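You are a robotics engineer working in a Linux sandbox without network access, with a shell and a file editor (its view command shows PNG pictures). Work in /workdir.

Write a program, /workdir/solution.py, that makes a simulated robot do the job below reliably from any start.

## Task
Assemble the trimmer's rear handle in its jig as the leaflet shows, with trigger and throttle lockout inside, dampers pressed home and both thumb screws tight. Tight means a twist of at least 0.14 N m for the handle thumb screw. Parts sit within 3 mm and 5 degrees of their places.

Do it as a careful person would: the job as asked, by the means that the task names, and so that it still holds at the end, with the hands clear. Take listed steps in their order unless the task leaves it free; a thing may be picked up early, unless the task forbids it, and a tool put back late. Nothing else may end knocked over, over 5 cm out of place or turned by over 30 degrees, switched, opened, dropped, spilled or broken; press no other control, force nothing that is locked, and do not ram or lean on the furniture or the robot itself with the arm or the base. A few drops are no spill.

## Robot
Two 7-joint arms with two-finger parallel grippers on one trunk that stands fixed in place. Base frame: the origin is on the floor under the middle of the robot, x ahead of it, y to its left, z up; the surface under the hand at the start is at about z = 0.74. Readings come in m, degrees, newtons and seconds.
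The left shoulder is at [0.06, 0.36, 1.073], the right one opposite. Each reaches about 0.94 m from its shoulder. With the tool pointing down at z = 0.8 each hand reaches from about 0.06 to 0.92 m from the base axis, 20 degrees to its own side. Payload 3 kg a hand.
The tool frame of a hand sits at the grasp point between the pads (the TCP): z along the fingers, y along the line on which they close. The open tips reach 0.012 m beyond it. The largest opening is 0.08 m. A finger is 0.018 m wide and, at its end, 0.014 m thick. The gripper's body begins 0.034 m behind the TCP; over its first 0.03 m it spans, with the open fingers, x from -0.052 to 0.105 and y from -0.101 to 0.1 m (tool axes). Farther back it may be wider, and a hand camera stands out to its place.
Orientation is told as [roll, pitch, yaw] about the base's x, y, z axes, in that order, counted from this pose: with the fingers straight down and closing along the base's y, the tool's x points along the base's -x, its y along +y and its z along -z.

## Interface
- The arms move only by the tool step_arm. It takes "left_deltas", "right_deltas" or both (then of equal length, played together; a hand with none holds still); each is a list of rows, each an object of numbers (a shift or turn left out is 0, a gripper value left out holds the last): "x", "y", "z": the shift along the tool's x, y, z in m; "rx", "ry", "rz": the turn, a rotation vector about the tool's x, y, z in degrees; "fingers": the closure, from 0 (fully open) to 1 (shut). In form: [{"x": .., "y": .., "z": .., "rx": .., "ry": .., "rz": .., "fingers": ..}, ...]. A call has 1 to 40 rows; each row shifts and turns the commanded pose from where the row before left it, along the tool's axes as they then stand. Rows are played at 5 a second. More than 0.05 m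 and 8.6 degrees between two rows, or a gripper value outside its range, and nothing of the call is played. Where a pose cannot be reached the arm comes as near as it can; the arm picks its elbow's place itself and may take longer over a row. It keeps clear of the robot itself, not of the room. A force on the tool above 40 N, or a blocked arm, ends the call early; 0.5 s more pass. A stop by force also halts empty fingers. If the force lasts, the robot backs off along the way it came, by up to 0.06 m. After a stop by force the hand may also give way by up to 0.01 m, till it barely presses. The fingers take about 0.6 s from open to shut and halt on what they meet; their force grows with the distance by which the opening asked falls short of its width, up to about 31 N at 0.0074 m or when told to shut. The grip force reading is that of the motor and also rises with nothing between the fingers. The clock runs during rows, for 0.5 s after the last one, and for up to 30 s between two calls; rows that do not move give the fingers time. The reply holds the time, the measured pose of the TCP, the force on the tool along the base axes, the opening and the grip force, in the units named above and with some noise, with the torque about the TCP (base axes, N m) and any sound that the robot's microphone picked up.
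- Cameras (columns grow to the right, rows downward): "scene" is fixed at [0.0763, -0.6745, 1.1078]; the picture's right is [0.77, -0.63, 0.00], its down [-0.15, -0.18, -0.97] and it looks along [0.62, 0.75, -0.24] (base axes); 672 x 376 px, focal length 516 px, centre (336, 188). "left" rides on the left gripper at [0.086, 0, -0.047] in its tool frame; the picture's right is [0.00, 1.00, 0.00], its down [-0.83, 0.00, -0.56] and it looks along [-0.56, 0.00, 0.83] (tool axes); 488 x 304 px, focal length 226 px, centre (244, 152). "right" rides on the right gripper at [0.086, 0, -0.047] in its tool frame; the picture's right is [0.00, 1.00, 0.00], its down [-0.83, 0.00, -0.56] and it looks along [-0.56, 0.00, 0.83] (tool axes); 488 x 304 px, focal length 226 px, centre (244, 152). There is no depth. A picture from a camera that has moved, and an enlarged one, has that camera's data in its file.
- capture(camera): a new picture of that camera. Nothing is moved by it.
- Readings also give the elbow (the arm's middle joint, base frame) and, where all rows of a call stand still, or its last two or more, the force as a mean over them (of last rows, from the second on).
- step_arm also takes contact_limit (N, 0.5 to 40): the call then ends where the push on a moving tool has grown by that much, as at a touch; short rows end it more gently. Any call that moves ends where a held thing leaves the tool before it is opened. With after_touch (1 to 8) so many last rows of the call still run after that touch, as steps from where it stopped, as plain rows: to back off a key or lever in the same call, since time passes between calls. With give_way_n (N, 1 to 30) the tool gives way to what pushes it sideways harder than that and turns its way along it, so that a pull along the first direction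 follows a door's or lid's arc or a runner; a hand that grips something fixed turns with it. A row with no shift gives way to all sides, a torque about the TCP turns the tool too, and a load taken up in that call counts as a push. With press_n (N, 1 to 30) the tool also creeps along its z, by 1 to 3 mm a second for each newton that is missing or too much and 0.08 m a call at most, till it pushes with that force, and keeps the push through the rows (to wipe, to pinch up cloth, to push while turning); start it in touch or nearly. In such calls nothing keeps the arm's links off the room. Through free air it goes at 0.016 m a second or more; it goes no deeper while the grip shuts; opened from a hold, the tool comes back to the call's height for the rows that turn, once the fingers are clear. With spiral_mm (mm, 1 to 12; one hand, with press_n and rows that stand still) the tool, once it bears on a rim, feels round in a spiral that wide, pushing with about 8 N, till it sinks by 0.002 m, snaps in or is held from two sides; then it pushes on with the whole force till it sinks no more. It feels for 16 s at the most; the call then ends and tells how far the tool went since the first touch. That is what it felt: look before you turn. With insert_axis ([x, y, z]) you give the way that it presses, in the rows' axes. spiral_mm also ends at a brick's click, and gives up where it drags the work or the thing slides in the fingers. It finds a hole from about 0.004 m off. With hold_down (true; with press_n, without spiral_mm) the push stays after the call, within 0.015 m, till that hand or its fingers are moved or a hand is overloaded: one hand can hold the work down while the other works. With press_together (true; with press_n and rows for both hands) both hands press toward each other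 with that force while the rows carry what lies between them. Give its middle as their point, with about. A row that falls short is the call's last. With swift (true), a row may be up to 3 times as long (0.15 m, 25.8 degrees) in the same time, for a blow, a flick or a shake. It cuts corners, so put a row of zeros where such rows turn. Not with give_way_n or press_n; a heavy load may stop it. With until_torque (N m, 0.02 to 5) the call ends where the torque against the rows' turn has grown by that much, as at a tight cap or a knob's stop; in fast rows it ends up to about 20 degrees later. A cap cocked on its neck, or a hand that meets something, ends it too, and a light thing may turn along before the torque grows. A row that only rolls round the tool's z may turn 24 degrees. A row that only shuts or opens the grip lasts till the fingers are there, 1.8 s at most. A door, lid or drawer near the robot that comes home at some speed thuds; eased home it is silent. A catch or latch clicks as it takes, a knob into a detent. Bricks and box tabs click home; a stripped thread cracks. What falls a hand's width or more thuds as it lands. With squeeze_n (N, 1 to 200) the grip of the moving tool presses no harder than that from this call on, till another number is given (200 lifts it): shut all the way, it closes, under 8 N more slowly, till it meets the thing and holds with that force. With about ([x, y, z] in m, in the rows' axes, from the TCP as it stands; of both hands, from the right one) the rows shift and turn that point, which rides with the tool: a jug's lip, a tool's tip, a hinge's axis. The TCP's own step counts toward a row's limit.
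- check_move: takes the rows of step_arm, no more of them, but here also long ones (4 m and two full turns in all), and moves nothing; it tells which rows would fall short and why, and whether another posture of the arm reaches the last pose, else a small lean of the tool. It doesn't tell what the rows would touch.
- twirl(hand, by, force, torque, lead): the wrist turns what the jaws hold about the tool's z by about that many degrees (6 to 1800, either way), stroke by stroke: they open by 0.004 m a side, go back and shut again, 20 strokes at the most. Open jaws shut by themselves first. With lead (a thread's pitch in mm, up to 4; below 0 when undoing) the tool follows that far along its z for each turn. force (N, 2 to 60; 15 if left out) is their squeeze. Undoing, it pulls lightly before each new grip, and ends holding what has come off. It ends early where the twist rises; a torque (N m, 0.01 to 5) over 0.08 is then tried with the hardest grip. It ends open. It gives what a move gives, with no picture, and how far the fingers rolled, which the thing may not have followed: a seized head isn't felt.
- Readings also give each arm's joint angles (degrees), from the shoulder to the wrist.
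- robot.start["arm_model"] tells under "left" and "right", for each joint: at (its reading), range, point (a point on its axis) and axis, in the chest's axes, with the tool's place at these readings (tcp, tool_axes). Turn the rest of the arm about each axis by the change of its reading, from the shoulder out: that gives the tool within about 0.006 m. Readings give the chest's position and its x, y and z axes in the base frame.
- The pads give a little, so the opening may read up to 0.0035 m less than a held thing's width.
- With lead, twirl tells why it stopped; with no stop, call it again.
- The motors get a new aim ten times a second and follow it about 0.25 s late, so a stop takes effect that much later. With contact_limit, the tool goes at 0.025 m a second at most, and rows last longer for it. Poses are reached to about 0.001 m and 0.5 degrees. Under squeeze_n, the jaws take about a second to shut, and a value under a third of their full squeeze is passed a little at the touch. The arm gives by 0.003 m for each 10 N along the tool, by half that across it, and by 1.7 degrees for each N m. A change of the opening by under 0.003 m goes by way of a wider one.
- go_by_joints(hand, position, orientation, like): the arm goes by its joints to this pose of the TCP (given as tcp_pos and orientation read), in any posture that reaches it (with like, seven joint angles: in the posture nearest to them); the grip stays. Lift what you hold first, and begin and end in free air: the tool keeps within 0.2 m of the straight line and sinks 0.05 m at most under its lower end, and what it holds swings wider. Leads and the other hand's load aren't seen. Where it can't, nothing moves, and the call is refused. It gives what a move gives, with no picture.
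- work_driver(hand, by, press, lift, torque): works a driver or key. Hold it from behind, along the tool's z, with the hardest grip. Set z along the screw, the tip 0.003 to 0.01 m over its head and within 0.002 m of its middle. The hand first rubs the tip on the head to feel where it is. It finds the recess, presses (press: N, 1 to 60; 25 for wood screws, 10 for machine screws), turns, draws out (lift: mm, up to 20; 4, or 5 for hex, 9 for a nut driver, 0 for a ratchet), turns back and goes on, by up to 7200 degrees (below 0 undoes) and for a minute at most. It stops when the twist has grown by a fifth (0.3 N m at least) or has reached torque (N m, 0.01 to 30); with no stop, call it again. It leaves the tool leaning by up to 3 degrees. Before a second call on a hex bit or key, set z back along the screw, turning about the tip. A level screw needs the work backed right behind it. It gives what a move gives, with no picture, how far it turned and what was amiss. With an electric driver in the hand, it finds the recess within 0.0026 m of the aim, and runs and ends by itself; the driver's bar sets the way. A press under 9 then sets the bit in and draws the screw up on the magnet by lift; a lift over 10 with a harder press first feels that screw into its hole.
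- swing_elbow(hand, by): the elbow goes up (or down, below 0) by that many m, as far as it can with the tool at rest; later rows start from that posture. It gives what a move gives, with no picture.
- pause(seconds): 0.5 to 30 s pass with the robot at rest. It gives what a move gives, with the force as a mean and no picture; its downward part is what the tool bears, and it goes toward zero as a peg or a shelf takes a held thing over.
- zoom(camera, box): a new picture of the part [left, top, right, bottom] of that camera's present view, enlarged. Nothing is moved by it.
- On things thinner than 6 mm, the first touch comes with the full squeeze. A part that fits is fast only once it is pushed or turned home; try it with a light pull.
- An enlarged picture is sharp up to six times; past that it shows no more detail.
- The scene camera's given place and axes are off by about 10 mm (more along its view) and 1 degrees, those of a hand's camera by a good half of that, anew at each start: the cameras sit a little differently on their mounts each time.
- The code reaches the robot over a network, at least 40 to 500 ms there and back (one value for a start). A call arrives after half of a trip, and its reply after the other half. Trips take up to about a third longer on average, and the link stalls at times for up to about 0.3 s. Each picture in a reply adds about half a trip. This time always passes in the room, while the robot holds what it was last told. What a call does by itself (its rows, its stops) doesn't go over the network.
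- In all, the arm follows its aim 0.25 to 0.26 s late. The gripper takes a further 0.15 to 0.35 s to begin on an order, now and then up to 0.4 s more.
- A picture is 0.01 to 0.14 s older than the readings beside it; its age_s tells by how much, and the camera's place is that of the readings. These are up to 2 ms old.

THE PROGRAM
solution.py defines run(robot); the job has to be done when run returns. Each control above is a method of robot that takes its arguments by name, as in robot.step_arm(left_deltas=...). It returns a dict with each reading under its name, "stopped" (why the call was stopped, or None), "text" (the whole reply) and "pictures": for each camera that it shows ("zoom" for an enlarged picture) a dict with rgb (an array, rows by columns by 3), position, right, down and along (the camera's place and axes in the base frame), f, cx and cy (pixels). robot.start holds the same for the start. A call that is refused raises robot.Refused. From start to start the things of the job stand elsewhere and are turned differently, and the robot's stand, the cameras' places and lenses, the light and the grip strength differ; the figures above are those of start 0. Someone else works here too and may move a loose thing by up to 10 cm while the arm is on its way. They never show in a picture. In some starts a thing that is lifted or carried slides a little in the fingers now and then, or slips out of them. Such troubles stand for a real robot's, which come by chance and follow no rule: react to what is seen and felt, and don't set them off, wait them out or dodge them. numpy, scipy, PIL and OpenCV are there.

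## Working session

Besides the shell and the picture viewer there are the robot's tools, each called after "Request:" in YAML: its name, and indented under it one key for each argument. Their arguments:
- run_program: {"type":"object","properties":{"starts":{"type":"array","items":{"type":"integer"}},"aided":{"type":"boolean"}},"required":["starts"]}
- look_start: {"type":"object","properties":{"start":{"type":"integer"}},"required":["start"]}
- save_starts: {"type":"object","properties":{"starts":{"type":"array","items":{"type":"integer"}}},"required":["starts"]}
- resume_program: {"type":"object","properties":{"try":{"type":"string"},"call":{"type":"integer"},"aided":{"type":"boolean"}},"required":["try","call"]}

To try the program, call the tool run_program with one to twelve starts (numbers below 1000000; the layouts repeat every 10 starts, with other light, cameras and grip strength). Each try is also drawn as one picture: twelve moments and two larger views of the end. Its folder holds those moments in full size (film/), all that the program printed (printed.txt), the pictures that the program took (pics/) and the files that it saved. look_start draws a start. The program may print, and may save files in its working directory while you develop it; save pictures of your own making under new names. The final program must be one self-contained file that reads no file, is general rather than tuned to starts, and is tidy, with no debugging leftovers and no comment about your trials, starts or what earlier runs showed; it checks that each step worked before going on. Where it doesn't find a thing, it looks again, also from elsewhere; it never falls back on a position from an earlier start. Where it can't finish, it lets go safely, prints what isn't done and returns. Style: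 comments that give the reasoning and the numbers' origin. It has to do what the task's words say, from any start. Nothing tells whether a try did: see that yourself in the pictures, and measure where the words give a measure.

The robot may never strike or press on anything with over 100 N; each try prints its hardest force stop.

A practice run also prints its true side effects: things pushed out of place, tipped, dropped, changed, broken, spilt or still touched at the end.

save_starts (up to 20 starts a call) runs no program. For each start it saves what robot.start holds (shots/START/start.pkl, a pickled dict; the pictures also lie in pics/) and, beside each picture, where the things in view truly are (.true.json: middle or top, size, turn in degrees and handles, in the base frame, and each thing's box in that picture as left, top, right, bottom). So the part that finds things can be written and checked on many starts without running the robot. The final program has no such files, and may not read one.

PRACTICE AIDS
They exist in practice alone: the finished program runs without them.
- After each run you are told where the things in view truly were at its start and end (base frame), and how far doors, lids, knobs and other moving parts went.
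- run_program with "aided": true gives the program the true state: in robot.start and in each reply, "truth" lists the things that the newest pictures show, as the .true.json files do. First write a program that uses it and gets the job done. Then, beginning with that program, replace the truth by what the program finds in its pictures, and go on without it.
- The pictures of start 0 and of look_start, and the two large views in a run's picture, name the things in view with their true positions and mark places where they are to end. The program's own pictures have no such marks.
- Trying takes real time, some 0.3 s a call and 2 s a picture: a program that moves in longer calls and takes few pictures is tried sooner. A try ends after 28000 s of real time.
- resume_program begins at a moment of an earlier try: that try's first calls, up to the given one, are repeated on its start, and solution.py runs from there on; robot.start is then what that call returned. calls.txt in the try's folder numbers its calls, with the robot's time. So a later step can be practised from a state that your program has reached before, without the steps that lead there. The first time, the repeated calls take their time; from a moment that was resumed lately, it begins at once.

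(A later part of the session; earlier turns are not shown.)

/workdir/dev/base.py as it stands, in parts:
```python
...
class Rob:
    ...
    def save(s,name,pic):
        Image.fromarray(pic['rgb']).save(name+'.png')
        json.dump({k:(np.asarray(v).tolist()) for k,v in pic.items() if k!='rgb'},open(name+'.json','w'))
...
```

```bash
cd /workdir; head -30 runs/006_start7/printed.txt; cat runs/006_start7/v0.json; python3 - <<'E'
from PIL import Image
W=Image.new('RGB',(488*4,304*3))
for k in range(11):
    W.paste(Image.open(f'/workdir/runs/006_start7/v{k}.png').resize((488,304),Image.LANCZOS),((k%4)*488,(k//4)*304))
W.save('/workdir/pics/a.png')
E
```

```text
{'name': 'upper handle shell', 'centre': [0.888, 0.109, 0.747], 'size': [0.213, 0.123, 0.014], 'yaw': -110.0, 'tilt': 0, 'foot_top_z': [0.74, 0.754]}
{'name': 'throttle trigger', 'centre': [0.641, -0.01, 0.749], 'size': [0.039, 0.052, 0.019], 'yaw': 13.0, 'tilt': 0, 'foot_top_z': [0.74, 0.759]}
{'name': 'throttle lockout lever', 'centre': [0.734, 0.067, 0.749], 'size': [0.082, 0.055, 0.019], 'yaw': -114.0, 'tilt': 0, 'foot_top_z': [0.74, 0.759]}
{'name': 'stop switch', 'centre': [0.594, -0.318, 0.749], 'size': [0.02, 0.022, 0.018], 'yaw': -180.0, 'tilt': 0, 'foot_top_z': [0.74, 0.758]}
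{'name': 'throttle cable guide', 'centre': [0.604, -0.43, 0.749], 'size': [0.024, 0.012, 0.018], 'yaw': 66.0, 'tilt': 0, 'foot_top_z': [0.74, 0.758]}
{'name': 'vibration damper', 'centre': [0.661, -0.544, 0.749], 'size': [0.018, 0.018, 0.019], 'yaw': -75.0, 'tilt': 0, 'foot_top_z': [0.74, 0.759]}
{'name': 'vibration damper', 'centre': [0.628, -0.183, 0.749], 'size': [0.018, 0.018, 0.019], 'yaw': -154.0, 'tilt': 0, 'foot_top_z': [0.74, 0.759]}
{'name': 'handle thumb screw', 'centre': [0.796, -0.37, 0.757], 'size': [0.022, 0.022, 0.034], 'yaw': -125.0, 'tilt': 0, 'foot_top_z': [0.74, 0.774]}
{'name': 'handle thumb screw', 'centre': [0.675, -0.445, 0.757], 'size': [0.022, 0.022, 0.034], 'yaw': 97.0, 'tilt': 0, 'foot_top_z': [0.74, 0.774]}
{'name': 'lower handle shell', 'centre': [0.769, -0.199, 0.763], 'size': [0.213, 0.123, 0.022], 'yaw': -90.0, 'tilt': 0, 'foot_top_z': [0.752, 0.774]}
{'name': 'line eyelet', 'centre': [0.665, -0.61, 0.75], 'size': [0.008, 0.022, 0.02], 'yaw': -90.0, 'tilt': 0, 'foot_top_z': [0.74, 0.76]}
move left [0.45 0.4  1.05] [0, 0, 0] -> [0.4506, 0.4001, 1.0488] [0.0, 0.0, 0.0] [0.7, 0.6, -0.3] 3.0
move right [ 0.7  -0.2   0.95] [0, 0, 0] -> [0.6998, -0.1999, 0.9494] [-0.1, 0.1, 0.0] [0.8, -0.1, 0.3] 5.1
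every row is in reach dict_keys(['stopped', 'text', 'every row is in reach', 'truth', 'pictures'])
move right [ 0.7649 -0.199   0.8803] [np.float64(0.0), np.float64(0.0), np.float64(0.0)] -> [0.7656, -0.1992, 0.8803] [0.0, 0.1, 0.0] [0.7, -0.2, -0.8] 6.7
[9.2, 43.4, 4.7, 82.8, -4.0, 54.0, 15.0]
move right [ 0.8309 -0.199   0.8421] [np.float64(0.0), np.float64(34.0), np.float64(0.0)] -> [0.794, -0.1993, 0.8631] [0.0, 15.2, 0.0] [-1.0, -0.5, -0.7] 14.1
[9.9, 73.6, 5.6, 28.2, -2.2, 93.1, 12.3]
move right [ 0.7675 -0.1903  0.8891] [np.float64(0.0), np.float64(0.0), np.float64(-80.0)] -> [0.7687, -0.1906, 0.8904] [0.1, 0.4, -80.2] [-1.0, -0.2, -0.5] 22.6
[20.4, 43.8, -9.3, 81.0, 8.2, 55.8, 89.0]
move right [ 0.7944 -0.2244  0.8843] [np.float64(-3.1805546814635168e-15), np.float64(20.000000000000004), np.float64(-45.0)] -> [0.7941, -0.2234, 0.8834] [-0.3, 20.0, -44.9] [0.1, 1.3, 0.3] 30.2
[5.0, 60.6, 3.1, 50.0, 12.8, 82.4, 48.8]
move right [ 0.7628 -0.2052  0.8891] [np.float64(0.0), np.float64(0.0), np.float64(45.00000000000001)] -> [0.7626, -0.2062, 0.8901] [-0.2, -0.2, 45.2] [0.4, 0.7, -0.2] 38.9
[3.3, 42.0, 11.5, 84.4, -9.5, 54.2, -27.6]
move right [ 0.769  -0.2078  0.8891] [np.float64(0.0), np.float64(0.0), np.float64(89.99999999999999)] -> [0.7698, -0.2081, 0.888] [0.1, 0.3, 90.3] [-0.3, -0.1, -0.3] 46.5
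[-2.2, 44.9, 19.0, 81.3, -16.3, 56.6, -69.4]
move right [ 0.7593 -0.1893  0.8887] [np.float64(0.0), np.float64(10.000000000000002), np.float64(135.0)] -> [0.7587, -0.1897, 0.8893] [-0.1, 9.9, 135.3] [-0.5, -1.0, -0.2] 54.0
[-2.8, 41.8, 22.3, 88.8, -30.6, 50.3, -102.1]
move right [ 0.7778 -0.199   0.8891] [np.float64(0.0), np.float64(0.0), np.float64(180.0)] -> [0.7772, -0.1988, 0.8883] [-0.2, -0.3, -179.8] [-0.3, 0.1, 0.1] 61.6
[-11.0, 50.6, 33.3, 77.1, -28.8, 61.0, -153.2]
{"position": [0.68, -0.1978, 0.9294], "right": [-0.0, 1.0, 0.0012], "down": [0.8276, -0.0006, 0.5613], "along": [0.5613, 0.001, -0.8276], "f": 681.2, "cx": 734.4, "cy": 457.5, "age_s": 0.043, "tcp": [0.7656, -0.1993, 0.8802], "ori": [0.0, 0.0, 0.0], "joints": [9.2, 43.4, 4.7, 82.8, -4.0, 54.0, 15.0]}
```

View /workdir/pics/a.png

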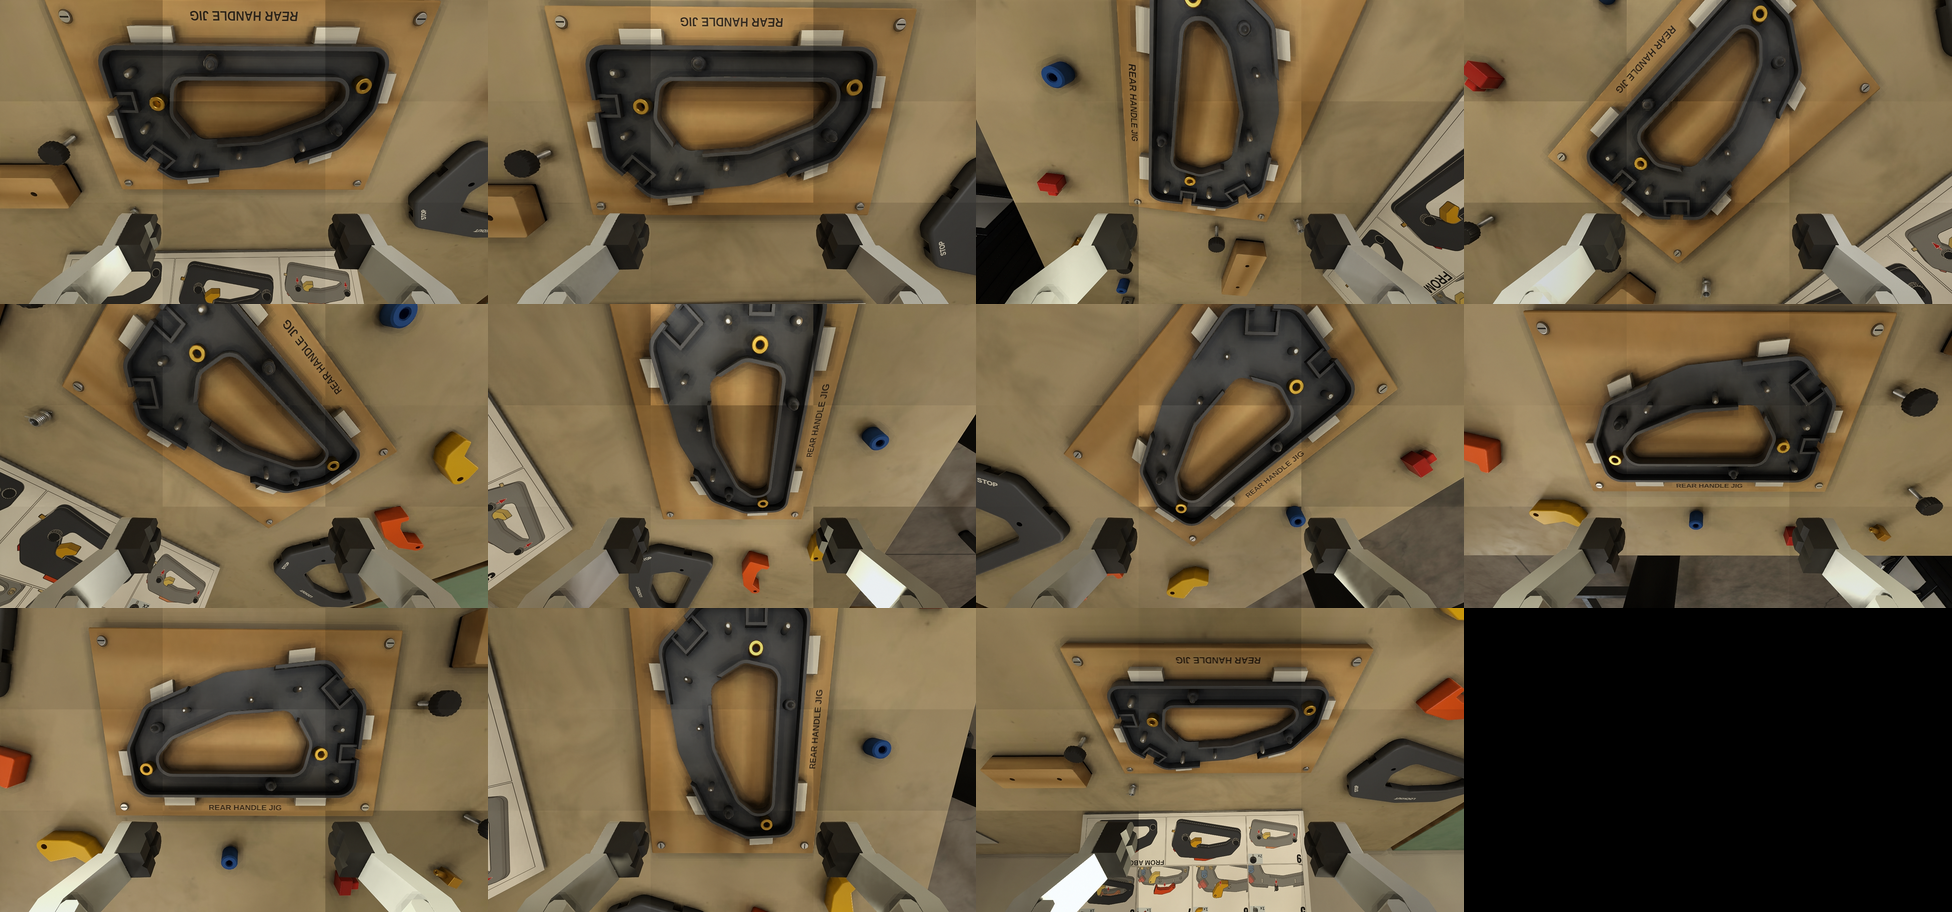

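```bash
cd /workdir; cat > dev/geo.py <<'E'
import numpy as np, json, glob, cv2, os
from scipy.spatial.transform import Rotation as Rot
from PIL import Image
def load(path):
    d=json.load(open(path+'.json'))
    d={k:(np.array(v,float) if isinstance(v,list) else v) for k,v in d.items()}
    d['rgb']=np.array(Image.open(path+'.png').convert('RGB'))
    return d
def cam(p,cal=None):
    R=np.stack([p['right'],p['down'],p['along']],1); U,_,V=np.linalg.svd(R); R=U@V
    c=p['position']; f=p['f']
    if cal is not None:
        c=c+R@cal[:3]; R=R@Rot.from_rotvec(cal[3:6]).as_matrix()
        if len(cal)>6: f=f*(1+cal[6])
    return c,R,f
def proj(p,X,cal=None):
    c,R,f=cam(p,cal); q=(np.asarray(X)-c)@R
    return np.stack([p['cx']-0.5+f*q[...,0]/q[...,2],p['cy']-0.5+f*q[...,1]/q[...,2]],-1)
def back(p,uv,z,cal=None):
    c,R,f=cam(p,cal); uv=np.asarray(uv,float)
    d=np.stack([(uv[...,0]+0.5-p['cx'])/f,(uv[...,1]+0.5-p['cy'])/f,np.ones(uv.shape[:-1])],-1)@R.T
    return c+d*((z-c[2])/d[...,2])[...,None]
def ortho(tiles,cx,cy,z,hx,hy,res,cal=None):
    # picture: up = +x, right = -y
    xs=cx+hx-(np.arange(int(round(2*hx/res)))+.5)*res; ys=cy+hy-(np.arange(int(round(2*hy/res)))+.5)*res
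    X=np.stack(np.broadcast_arrays(xs[:,None],ys[None,:],z),-1)
    out=np.zeros(X.shape[:2]+(3,),np.uint8); idx=-np.ones(X.shape[:2],int)
    for i,t in enumerate(tiles):
        uv=proj(t,X,cal).astype(np.float32); H,W=t['rgb'].shape[:2]
        ok=(uv[...,0]>-1)&(uv[...,0]<W)&(uv[...,1]>-1)&(uv[...,1]<H)
        if not ok.any(): continue
        im=cv2.remap(t['rgb'],uv[...,0],uv[...,1],cv2.INTER_CUBIC,borderMode=cv2.BORDER_REPLICATE)
        out[ok]=im[ok]; idx[ok]=i
    return out,idx,X
def views(run):
    V=[]
    for f in sorted(glob.glob(run+'/pics/*_zoom.png')):
        t=load(f[:-4])
        if V and np.linalg.norm(V[-1][0]['position']-t['position'])<0.002 and np.linalg.norm(V[-1][0]['right']-t['right'])<0.02: V[-1].append(t)
        else: V.append([t])
    return V
E
cat > dev/ba.py <<'E'
from geo import *
from scipy.optimize import least_squares
V=views('../runs/006_start7'); print([len(v) for v in V])
for v in V[:3]: print(np.array([t['position'] for t in v]).std(0),np.array([t['along'] for t in v]).std(0),[ (t['f'],t['cx'],t['cy']) for t in v[:4]])
sift=cv2.SIFT_create(contrastThreshold=0.02)
cal=np.zeros(7)
for it in range(2):
    F=[]
    for v in V:
        im,idx,X=ortho(v,0.769,-0.199,0.752,0.11,0.16,0.0002,cal)
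        g=cv2.cvtColor(im,cv2.COLOR_RGB2GRAY)
        m=cv2.erode((idx>=0).astype(np.uint8),np.ones((31,31)))
        k=sift.detect(g,m)
        for a in k: a.angle=0
        k=list({(round(a.pt[0],1),round(a.pt[1],1)):a for a in k}.values())
        k,d=sift.compute(g,k)
        pts=np.array([a.pt for a in k]); P=np.c_[0.769+0.11-(pts[:,1]+.5)*.0002,-0.199+.16-(pts[:,0]+.5)*.0002,np.full(len(pts),.752)]
        ti=idx[pts[:,1].round().astype(int),pts[:,0].round().astype(int)]
        uv=np.array([proj(v[t],p,cal) for t,p in zip(ti,P)])
        F.append((P,d,ti,uv))
    M=[]
    for i in range(len(V)):
        for j in range(i):
            D=np.linalg.norm(F[i][0][:,None]-F[j][0][None],axis=2)
            S=np.sqrt(np.maximum(0,(F[i][1]**2).sum(1)[:,None]+(F[j][1]**2).sum(1)[None]-2*F[i][1]@F[j][1].T))
            S[D>(0.02 if it==0 else 0.003)]=1e4
            o=np.argsort(S,1); n=np.arange(len(S))
            ok=(S[n,o[:,0]]<0.7*S[n,o[:,1]])&(S[n,o[:,0]]<150)
            for a in n[ok]: M.append((i,a,j,o[a,0]))
    print(len(M))
    def pack(i,a):
        t=V[i][F[i][2][a]]; c,R,f=cam(t); uv=F[i][3][a]
        return c,R,np.array([(uv[0]+.5-t['cx'])/f,(uv[1]+.5-t['cy'])/f])
    A=[pack(m[0],m[1]) for m in M]; B=[pack(m[2],m[3]) for m in M]
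    A=[np.array(x) for x in zip(*A)]; B=[np.array(x) for x in zip(*B)]
    def rays(A,c):
        n=A[2]/(1+c[6]); n=n*(1+c[7]*(n**2).sum(1,keepdims=True))
        d=np.c_[n,np.ones(len(n))]@Rot.from_rotvec(c[3:6]).as_matrix().T
        return A[0]+A[1]@c[:3], np.einsum('nij,nj->ni',A[1],d)
    def res(c):
        out=[]
        for Q in (A,B):
            o,d=rays(Q,c); out.append((o+d*((c[8]-o[:,2])/d[:,2])[:,None])[:,:2])
        return ((out[0]-out[1])*1000).ravel()
    for free in ([0,1,2,3,4,5,8],[0,1,2,3,4,5,6,8],[0,1,2,3,4,5,6,7,8]):
        c0=np.r_[np.zeros(8),0.752]
        def full(x): c=c0.copy(); c[free]=x; return c
        x=c0[free]
        for fs in (2,0.5,0.15):
            r=least_squares(lambda x:res(full(x)),x,loss='cauchy',f_scale=fs,x_scale=0.001); x=r.x
        c=full(x); e=np.abs(r.fun)
        print(np.round(c[:3]*1000,2),np.round(np.degrees(c[3:6]),3),np.round(c[6:],4),'med',np.median(e),(e<0.3).mean(),r.cost)
        if len(free)==8: cal=c[:7]
np.save('cal7.npy',cal)
E
cd dev; time python3 ba.py
```

```text
[9, 9, 9, 9, 9, 9, 9, 9, 9, 9, 9]
[1.11022302e-16 0.00000000e+00 1.11022302e-16] [3.14269681e-05 0.00000000e+00 1.11022302e-16] [(681.2, 734.4, 457.5), (681.2, 247.0, 457.5), (681.2, -240.6, 457.5), (681.2, 734.4, 153.5)]
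[1.11022302e-16 0.00000000e+00 1.11022302e-16] [5.55111512e-17 0.00000000e+00 1.11022302e-16] [(681.2, 734.4, 457.5), (681.2, 247.0, 457.5), (681.2, -240.6, 457.5), (681.2, 734.4, 153.5)]
[0. 0. 0.] [1.38777878e-17 3.14269681e-05 1.11022302e-16] [(681.2, 734.4, 457.5), (681.2, 247.0, 457.5), (681.2, -240.6, 457.5), (681.2, 734.4, 153.5)]
7167
[-0.92  4.3  -8.82] [-0.367  0.429 -0.378] [0.     0.     0.7542] med 0.2739139700749238 0.5109529789312125 526.7274722808393
[-0.89  4.2  -8.73] [-0.376  0.422 -0.373] [0.0023 0.     0.7542] med 0.272266949852884 0.5117901492953816 526.2792240872004
[-0.89  4.2  -8.68] [-0.376  0.422 -0.373] [2.100e-03 4.000e-04 7.542e-01] med 0.2722458073340442 0.5119994418864239 526.2786942504057
5715
[-0.96  4.33 -9.09] [-0.37   0.442 -0.39 ] [0.     0.     0.7542] med 0.1408856556706639 0.7029746281714786 193.32771873583096
[-0.94  4.23 -9.02] [-0.378  0.436 -0.388] [0.0023 0.     0.7542] med 0.13992604230880779 0.7048118985126859 192.84499075187088
[-0.94  4.26 -9.34] [-0.371  0.437 -0.389] [ 0.0034 -0.0025  0.7542] med 0.1389171884024626 0.7036745406824148 192.81185153277127
real	1m54.495s
user	2m28.674s
sys	0m11.046s
```

```bash
cd /workdir/dev; cat > o1.py <<'E'
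from geo import *
V=views('../runs/006_start7'); cal=np.load('cal7.npy')
# plane sweep to find the heights of the flat surfaces
res=0.0003
zs=np.arange(0.738,0.778,0.0005)
cost=[]
for z in zs:
    G=[];Mk=[]
    for v in V:
        im,idx,X=ortho(v,0.769,-0.199,z,0.10,0.15,res,cal)
        g=cv2.cvtColor(im,cv2.COLOR_RGB2GRAY).astype(np.float32); g=np.log(g+10)
        g=cv2.GaussianBlur(g,(0,0),0.8)-cv2.GaussianBlur(g,(0,0),3)
        m=cv2.erode((idx>=0).astype(np.uint8),np.ones((9,9)))
        G.append(g*m);Mk.append(m)
    G=np.array(G);Mk=np.array(Mk); n=np.maximum(Mk.sum(0),1)
    mean=G.sum(0)/n
    cost.append(cv2.GaussianBlur((mean**2).astype(np.float32),(0,0),4))
cost=np.array(cost); np.save('sweep.npy',cost)
best=zs[cost.argmax(0)]; conf=cost.max(0)/np.median(cost,0)
import matplotlib; matplotlib.use('Agg'); import matplotlib.pyplot as plt
plt.figure(figsize=(16,10)); plt.imshow(np.where(conf>2,best,np.nan),cmap='nipy_spectral',extent=[150,-150,-100,100]); plt.colorbar(); plt.tight_layout(); plt.savefig('../pics/a.png')
E
python3 -c "import matplotlib; print(matplotlib.__version__)"; pip list 2>/dev/null
```

```text
Traceback (most recent call last):
  File "<string>", line 1, in <module>
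    import matplotlib; print(matplotlib.__version__)
    ^^^^^^^^^^^^^^^^^
ModuleNotFoundError: No module named 'matplotlib'
```

```bash
cd /workdir/dev; python3 - <<'E'
s=open('o1.py').read()
s=s[:s.index('import matplotlib')]+'''
col=cv2.applyColorMap(((best-0.738)/0.04*255).astype(np.uint8),cv2.COLORMAP_TURBO)
col[conf<2]=0
col=cv2.resize(col,None,fx=1.8,fy=1.8,interpolation=cv2.INTER_NEAREST)
for i,z in enumerate(np.arange(0.738,0.778,0.002)):
    c=cv2.applyColorMap(np.array([[int((z-0.738)/0.04*255)]],np.uint8),cv2.COLORMAP_TURBO)[0,0]
    cv2.putText(col,f'{z:.3f}',(5,30+i*25),0,0.7,[int(a) for a in c],2)
cv2.imwrite('../pics/a.png',col)
h=np.bincount(cost.argmax(0)[conf>3].ravel(),minlength=len(zs))
print([(round(z,4),int(n)) for z,n in zip(zs,h) if n>500])
'''
open('o1.py','w').write(s)
E
time python3 o1.py; python3 -c "
import cv2,scipy,numpy;print(cv2.__version__,scipy.__version__,numpy.__version__)"
```

```text
Still running in the background as job /tmp/bash_jobs.1000/f98e27cb8fca (pid 1199).
```

View /workdir/pics/a.png

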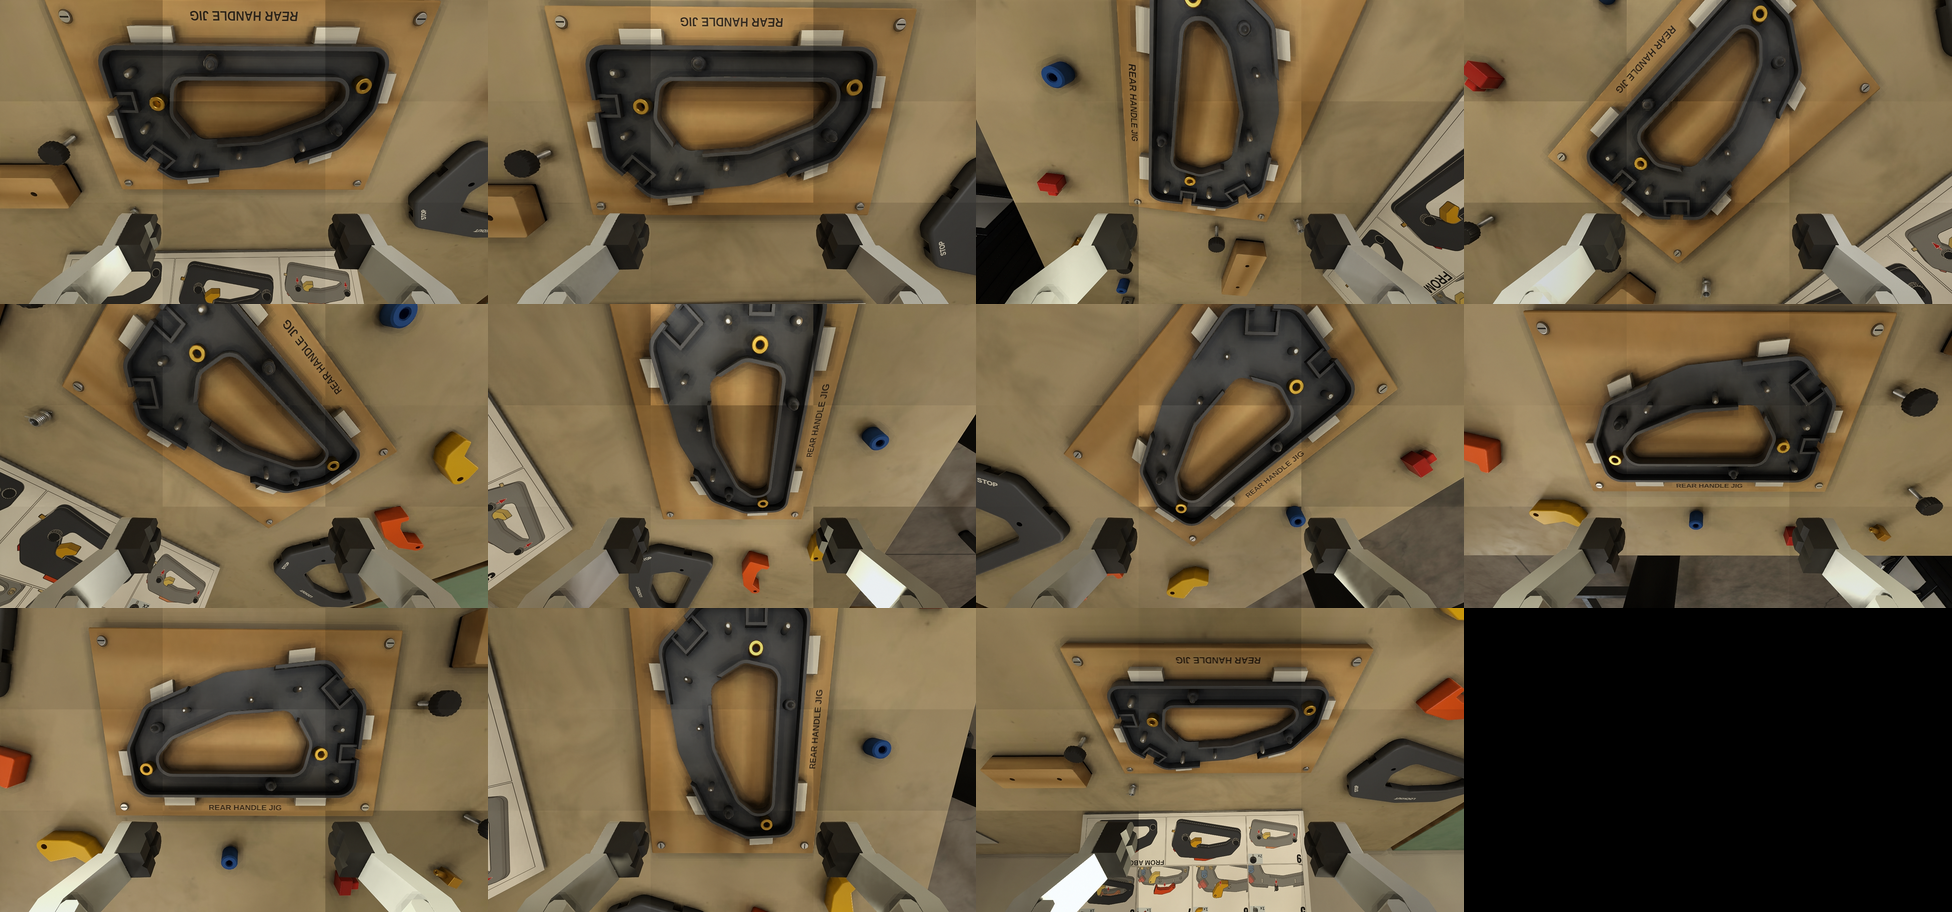

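```bash
kill -- -$(cat /tmp/bash_jobs.1000/f98e27cb8fca/pid); cd /workdir/dev; cat >> geo.py <<'E'
def stitch(tiles):
    f=tiles[0]['f']; cx=max(t['cx'] for t in tiles); cy=max(t['cy'] for t in tiles)
    W=int(round(cx-min(t['cx'] for t in tiles)))+488; H=int(round(cy-min(t['cy'] for t in tiles)))+304
    out=np.zeros((H,W,3),np.uint8)
    for t in tiles:
        dx,dy=cx-t['cx'],cy-t['cy']; ix,iy=int(round(dx)),int(round(dy))
        im=cv2.warpAffine(t['rgb'],np.array([[1,0,dx-ix],[0,1,dy-iy]]),(488,304),flags=cv2.INTER_CUBIC,borderMode=cv2.BORDER_REPLICATE)
        out[iy:iy+304,ix:ix+488]=im[:H-iy,:W-ix]
    d=dict(tiles[0]); d.update(rgb=out,cx=cx,cy=cy); return d
def homog(p,o,ex,ey,cal=None):
    c,R,f=cam(p,cal); K=np.array([[f,0,p['cx']-.5],[0,f,p['cy']-.5],[0,0,1]])
    return K@R.T@np.stack([ex,ey,np.asarray(o)-c],1)
def warp(p,cx,cy,z,hx,hy,res,cal=None,img=None):
    H=homog(p,[cx+hx-res/2,cy+hy-res/2,z],np.array([0,-res,0]),np.array([-res,0,0]),cal)
    size=(int(round(2*hy/res)),int(round(2*hx/res)))
    img=p['rgb'] if img is None else img
    return cv2.warpPerspective(img,H,size,flags=cv2.INTER_LINEAR|cv2.WARP_INVERSE_MAP), cv2.warpPerspective(np.ones(img.shape[:2],np.uint8),H,size,flags=cv2.INTER_NEAREST|cv2.WARP_INVERSE_MAP)
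E
sed -i 's/^V=views(.*); cal/V=[stitch(v) for v in views("..\/runs\/006_start7")]; cal/; s/im,idx,X=ortho(v,0.769,-0.199,z,0.10,0.15,res,cal)/im,idx=warp(v,0.769,-0.199,z,0.10,0.15,res,cal)/; s/(idx>=0)/(idx>0)/' o1.py; time timeout 300 python3 o1.py;  python3 -c "
import cv2,scipy,numpy;print(cv2.__version__,scipy.__version__,numpy.__version__)"
```

```text
[(np.float64(0.738), 64791), (np.float64(0.7385), 15368), (np.float64(0.739), 11367), (np.float64(0.7395), 9249), (np.float64(0.74), 8920), (np.float64(0.7405), 9053), (np.float64(0.741), 9970), (np.float64(0.7415), 8542), (np.float64(0.742), 7894), (np.float64(0.7425), 7579), (np.float64(0.743), 7740), (np.float64(0.7435), 8767), (np.float64(0.744), 7198), (np.float64(0.7445), 6406), (np.float64(0.745), 5589), (np.float64(0.7455), 5451), (np.float64(0.746), 5674), (np.float64(0.7465), 4796), (np.float64(0.747), 5076), (np.float64(0.7475), 4938), (np.float64(0.748), 5046), (np.float64(0.7485), 5161), (np.float64(0.749), 4559), (np.float64(0.7495), 5017), (np.float64(0.75), 3349), (np.float64(0.7505), 2261), (np.float64(0.751), 2815), (np.float64(0.7515), 3691), (np.float64(0.752), 6845), (np.float64(0.7525), 11106), (np.float64(0.753), 7603), (np.float64(0.7535), 5612), (np.float64(0.754), 9426), (np.float64(0.7545), 7290), (np.float64(0.755), 4183), (np.float64(0.7555), 4598), (np.float64(0.756), 3802), (np.float64(0.7565), 5718), (np.float64(0.757), 4402), (np.float64(0.7575), 2701), (np.float64(0.758), 3025), (np.float64(0.7585), 2595), (np.float64(0.759), 2120), (np.float64(0.7595), 1926), (np.float64(0.76), 2023), (np.float64(0.7605), 2495), (np.float64(0.761), 3632), (np.float64(0.7615), 7391), (np.float64(0.762), 5292), (np.float64(0.7625), 3120), (np.float64(0.763), 3168), (np.float64(0.7635), 1988), (np.float64(0.764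), 2218), (np.float64(0.7645), 8255), (np.float64(0.765), 3151), (np.float64(0.7655), 2897), (np.float64(0.766), 3477), (np.float64(0.7665), 6343), (np.float64(0.767), 11668), (np.float64(0.7675), 30715), (np.float64(0.768), 20425), (np.float64(0.7685), 6392), (np.float64(0.769), 3648), (np.float64(0.7695), 3827), (np.float64(0.77), 4624), (np.float64(0.7705), 4314), (np.float64(0.771), 3344), (np.float64(0.7715), 4471), (np.float64(0.772), 4206), (np.float64(0.7725), 4819), (np.float64(0.773), 4923), (np.float64(0.7735), 4856), (np.float64(0.774), 5980), (np.float64(0.7745), 5788), (np.float64(0.775), 9416), (np.float64(0.7755), 7771), (np.float64(0.776), 7254), (np.float64(0.7765), 8047), (np.float64(0.777), 7857), (np.float64(0.7775), 9209), (np.float64(0.778), 42964)]
4.12.0 1.16.1 2.3.5
real	1m9.524s
user	0m51.552s
sys	0m8.204s
```

View /workdir/pics/a.png

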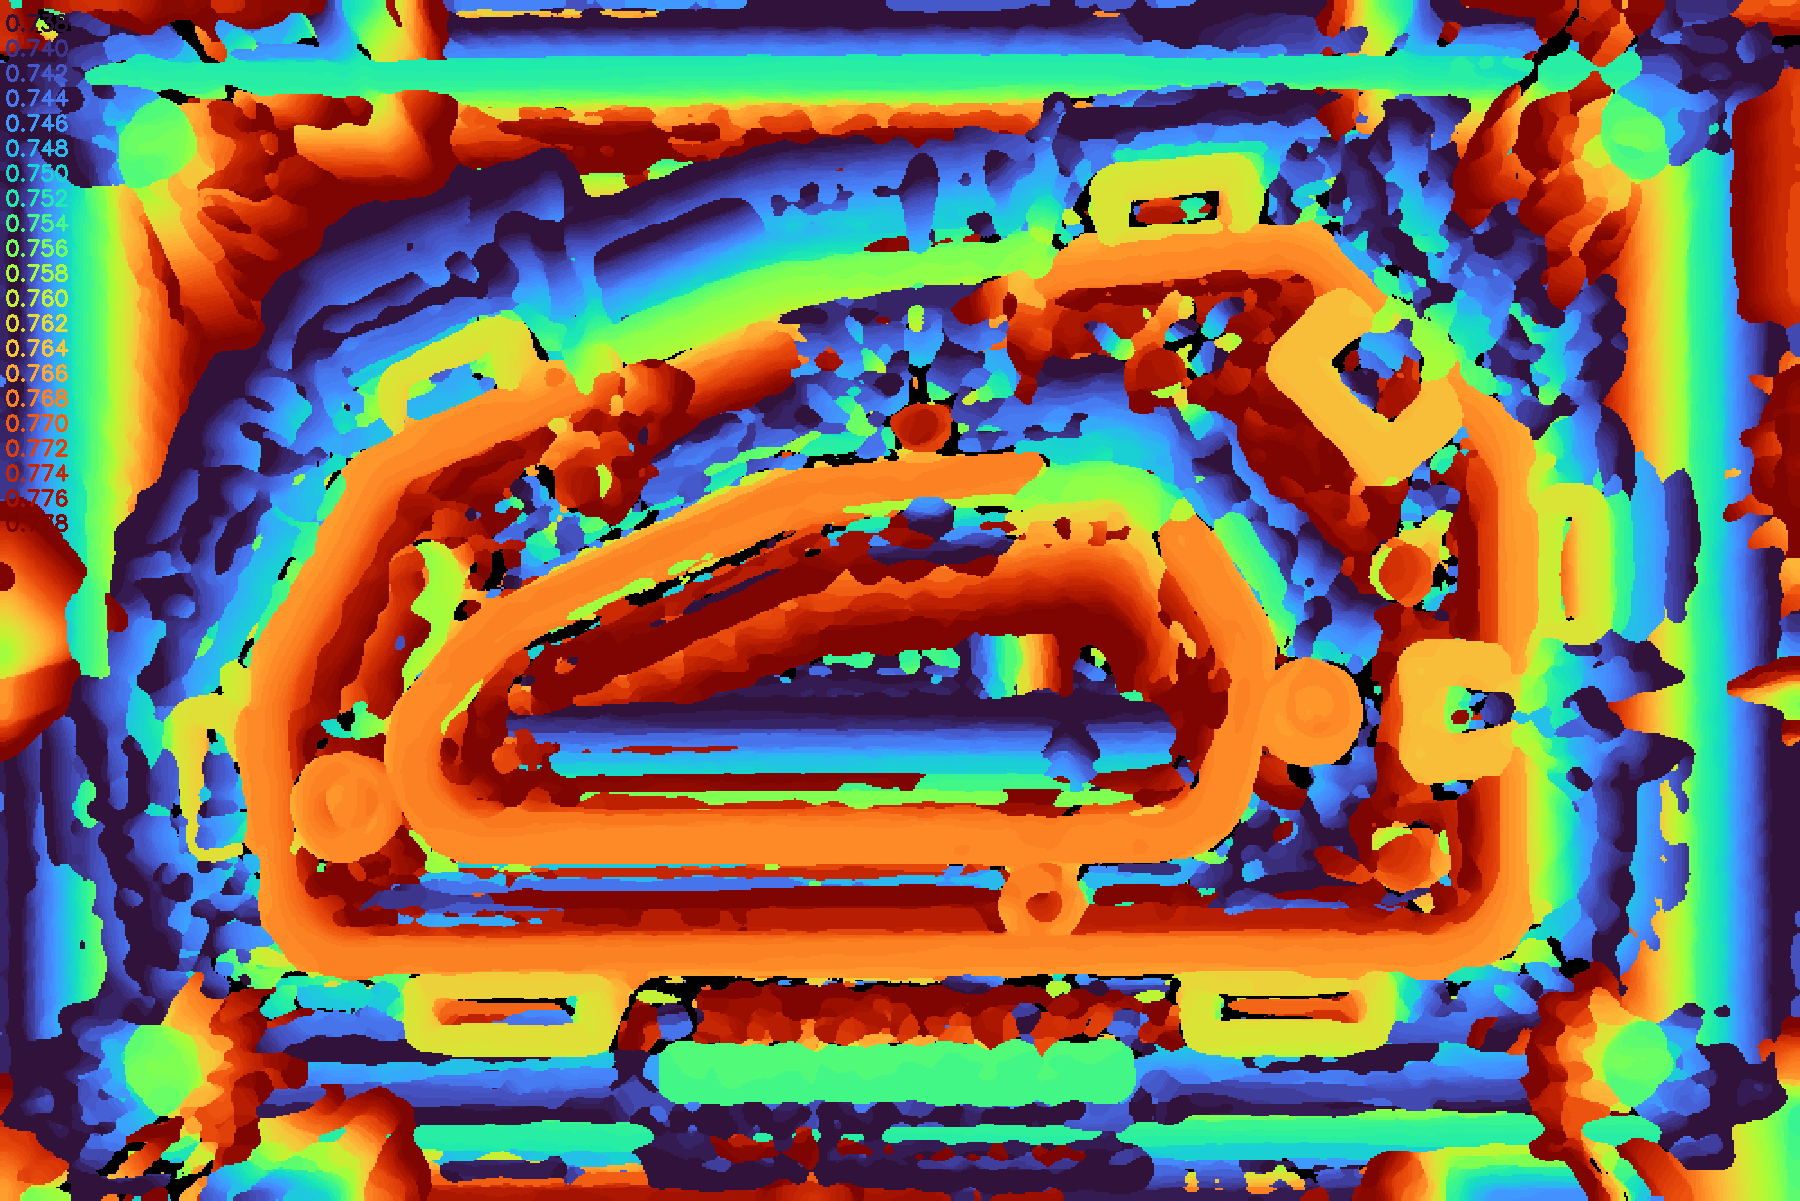

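```bash
cd /workdir/dev; cat > ba2.py <<'E'
from geo import *
from scipy.optimize import least_squares
import pickle
V=[stitch(v) for v in views("../runs/006_start7")]; cal=np.load('cal7.npy'); cal[6]=0
pickle.dump(V,open('V7.pkl','wb'))
def W(px,py,z): return [0.769+0.1-py/6000,-0.199+0.15-px/6000,z]
P=[W(700,1072,.754),W(800,1072,.754),W(900,1072,.754),W(1000,1072,.754),W(1090,1072,.754),W(345,808,.7675),W(1310,712,.7675),W(160,1068,.755),W(1638,1060,.755),W(155,145,.755),W(1635,140,.755),W(1420,660,.7645),W(1420,760,.7645),W(1300,350,.7645),W(1385,455,.7645)]
P=np.array(P)
G=[np.log(cv2.cvtColor(v['rgb'],cv2.COLOR_RGB2GRAY).astype(np.float32)+10) for v in V]
res=0.00012
for it in range(3):
    obs=[]
    for k,p in enumerate(P):
        ims=[]
        for i,v in enumerate(V):
            im,m=warp(v,p[0],p[1],p[2],0.009,0.009,res,cal,G[i])
            if m.min()==0: continue
            ims.append((i,cv2.GaussianBlur(im,(0,0),2)-cv2.GaussianBlur(im,(0,0),7)))
        ref=np.median([a for _,a in ims],0).astype(np.float32)[25:-25,25:-25]
        for i,im in ims:
            r=cv2.matchTemplate(im[13:-13,13:-13],ref,cv2.TM_CCOEFF_NORMED); y,x=np.unravel_index(r.argmax(),r.shape)
            if r.max()<0.7 or min(x,y)==0 or max(x,y)==24: continue
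            dx=x-12+.5*(r[y,x-1]-r[y,x+1])/(r[y,x-1]-2*r[y,x]+r[y,x+1]); dy=y-12+.5*(r[y-1,x]-r[y+1,x])/(r[y-1,x]-2*r[y,x]+r[y+1,x])
            obs.append((k,i,proj(V[i],p+[-dy*res,-dx*res,0],cal)))
    def resid(x):
        return np.concatenate([(proj(V[i],x[7+3*k:10+3*k],x[:7]*[1,1,1,1,1,1,FF])-uv) for k,i,uv in obs])
    for FF in ([1,0] if it==2 else [0]):
        r=least_squares(resid,np.r_[cal,P.ravel()],loss='soft_l1',f_scale=0.4,x_scale=0.001,max_nfev=25)
        x=r.x; print(len(obs),np.round(x[:3]*1000,2),np.round(np.degrees(x[3:6]),3),x[6]*FF,'rms',np.sqrt((r.fun**2).mean()),'med',np.median(abs(r.fun)),'z',np.round(x[9::3],4))
    cal=x[:7]*[1,1,1,1,1,1,0]; P=x[7:].reshape(-1,3)
e=r.fun.reshape(-1,2); I=np.array([o[1] for o in obs])
for i in range(11): print(i,(I==i).sum(),np.round(np.median(e[I==i],0),2))
print(np.round(P,4))
np.save('cal7.npy',cal)
E
time python3 ba2.py
```

```text
147 [-0.71  4.15 -9.  ] [-0.403  0.336 -0.083] -0.0 rms 0.3324070588432315 med 0.20811527442916145 z [0.7542 0.7542 0.7542 0.7541 0.7541 0.7675 0.7671 0.756  0.7554 0.7556
 0.7553 0.7645 0.7645 0.7645 0.7644]
149 [-0.7   4.13 -8.62] [-0.396  0.333 -0.067] -0.0 rms 0.33036987956041164 med 0.20448479070756775 z [0.7542 0.7542 0.7542 0.7541 0.7541 0.7675 0.767  0.7561 0.7556 0.7557
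 0.7553 0.7645 0.7644 0.7644 0.7644]
149 [-0.69  4.02 -8.62] [-0.415  0.326 -0.05 ] 0.0019562127042367593 rms 0.32696129962368736 med 0.2128740214970435 z [0.7542 0.7542 0.7542 0.7541 0.7541 0.7675 0.767  0.7561 0.7556 0.7557
 0.7553 0.7645 0.7645 0.7644 0.7644]
149 [-0.71  4.12 -8.62] [-0.399  0.334 -0.067] 0.0 rms 0.33150001763112197 med 0.20650015139733569 z [0.7542 0.7542 0.7542 0.7541 0.7541 0.7675 0.767  0.7561 0.7556 0.7557
 0.7553 0.7645 0.7644 0.7644 0.7644]
0 15 [0.39 0.11]
1 15 [-0.13 -0.09]
2 12 [-0.17  0.6 ]
3 13 [0.34 0.32]
4 13 [ 0.21 -0.66]
5 11 [-0.24 -0.08]
6 14 [-0.33  0.04]
7 15 [-0.14 -0.15]
8 15 [-0.18  0.1 ]
9 13 [ 0.36 -0.21]
10 13 [-0.05  0.1 ]
[[ 0.6907 -0.1653  0.7542]
 [ 0.6906 -0.182   0.7542]
 [ 0.6905 -0.1986  0.7542]
 [ 0.6904 -0.2152  0.7541]
 [ 0.6903 -0.2301  0.7541]
 [ 0.7349 -0.1065  0.7675]
 [ 0.7499 -0.2672  0.767 ]
 [ 0.6922 -0.0764  0.7561]
 [ 0.692  -0.321   0.7556]
 [ 0.8452 -0.0759  0.7557]
 [ 0.8447 -0.3216  0.7553]
 [ 0.7585 -0.2854  0.7645]
 [ 0.7419 -0.2854  0.7644]
 [ 0.8101 -0.2658  0.7644]
 [ 0.7926 -0.2799  0.7644]]
real	0m51.709s
user	0m44.522s
sys	0m0.981s
```

```bash
cd /workdir/dev; cat >> geo.py <<'E'
def grid(im,cx,cy,hx,hy,res,step=0.01,x0=0,y0=0):
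    im=np.ascontiguousarray(im)
    for x in np.arange(np.ceil((cx-hx-x0)/step),(cx+hx-x0)/step)*step:
        r=int(round((cx+hx-x-x0)/res-.5)); im[r,::4]=(0,255,255); cv2.putText(im,f'{x*1000:.0f}',(2,r-3),0,0.5,(0,255,255),1)
    for y in np.arange(np.ceil((cy-hy-y0)/step),(cy+hy-y0)/step)*step:
        c=int(round((cy+hy-y-y0)/res-.5)); im[::4,min(c,im.shape[1]-1)]=(0,255,255); cv2.putText(im,f'{-y*1000:.0f}',(c+2,14),0,0.5,(0,255,255),1)
    return im
def medortho(V,cx,cy,z,hx,hy,res,cal):
    A=[]
    for v in V:
        im,m=warp(v,cx,cy,z,hx,hy,res,cal); im=im.astype(np.float32); im[m==0]=np.nan; A.append(im)
    A=np.sort(np.array(A),0); n=(~np.isnan(A)).sum(0)
    return np.nan_to_num(np.take_along_axis(A,np.maximum(n-1,0)[None]//2,0)[0])
E
cat > o2.py <<'E'
from geo import *
import pickle
V=pickle.load(open('V7.pkl','rb')); cal=np.load('cal7.npy')
res=0.000125
im=medortho(V,0.769,-0.199,0.7675,0.07,0.12,res,cal)
im=(255*(im/255)**0.6).astype(np.uint8)
Image.fromarray(grid(im,0.769,-0.199,0.07,0.12,res,0.01,0.769,-0.199)).save('../pics/a.png')
E
time python3 o2.py
```

```text
real	0m8.691s
user	0m5.726s
sys	0m2.668s
```

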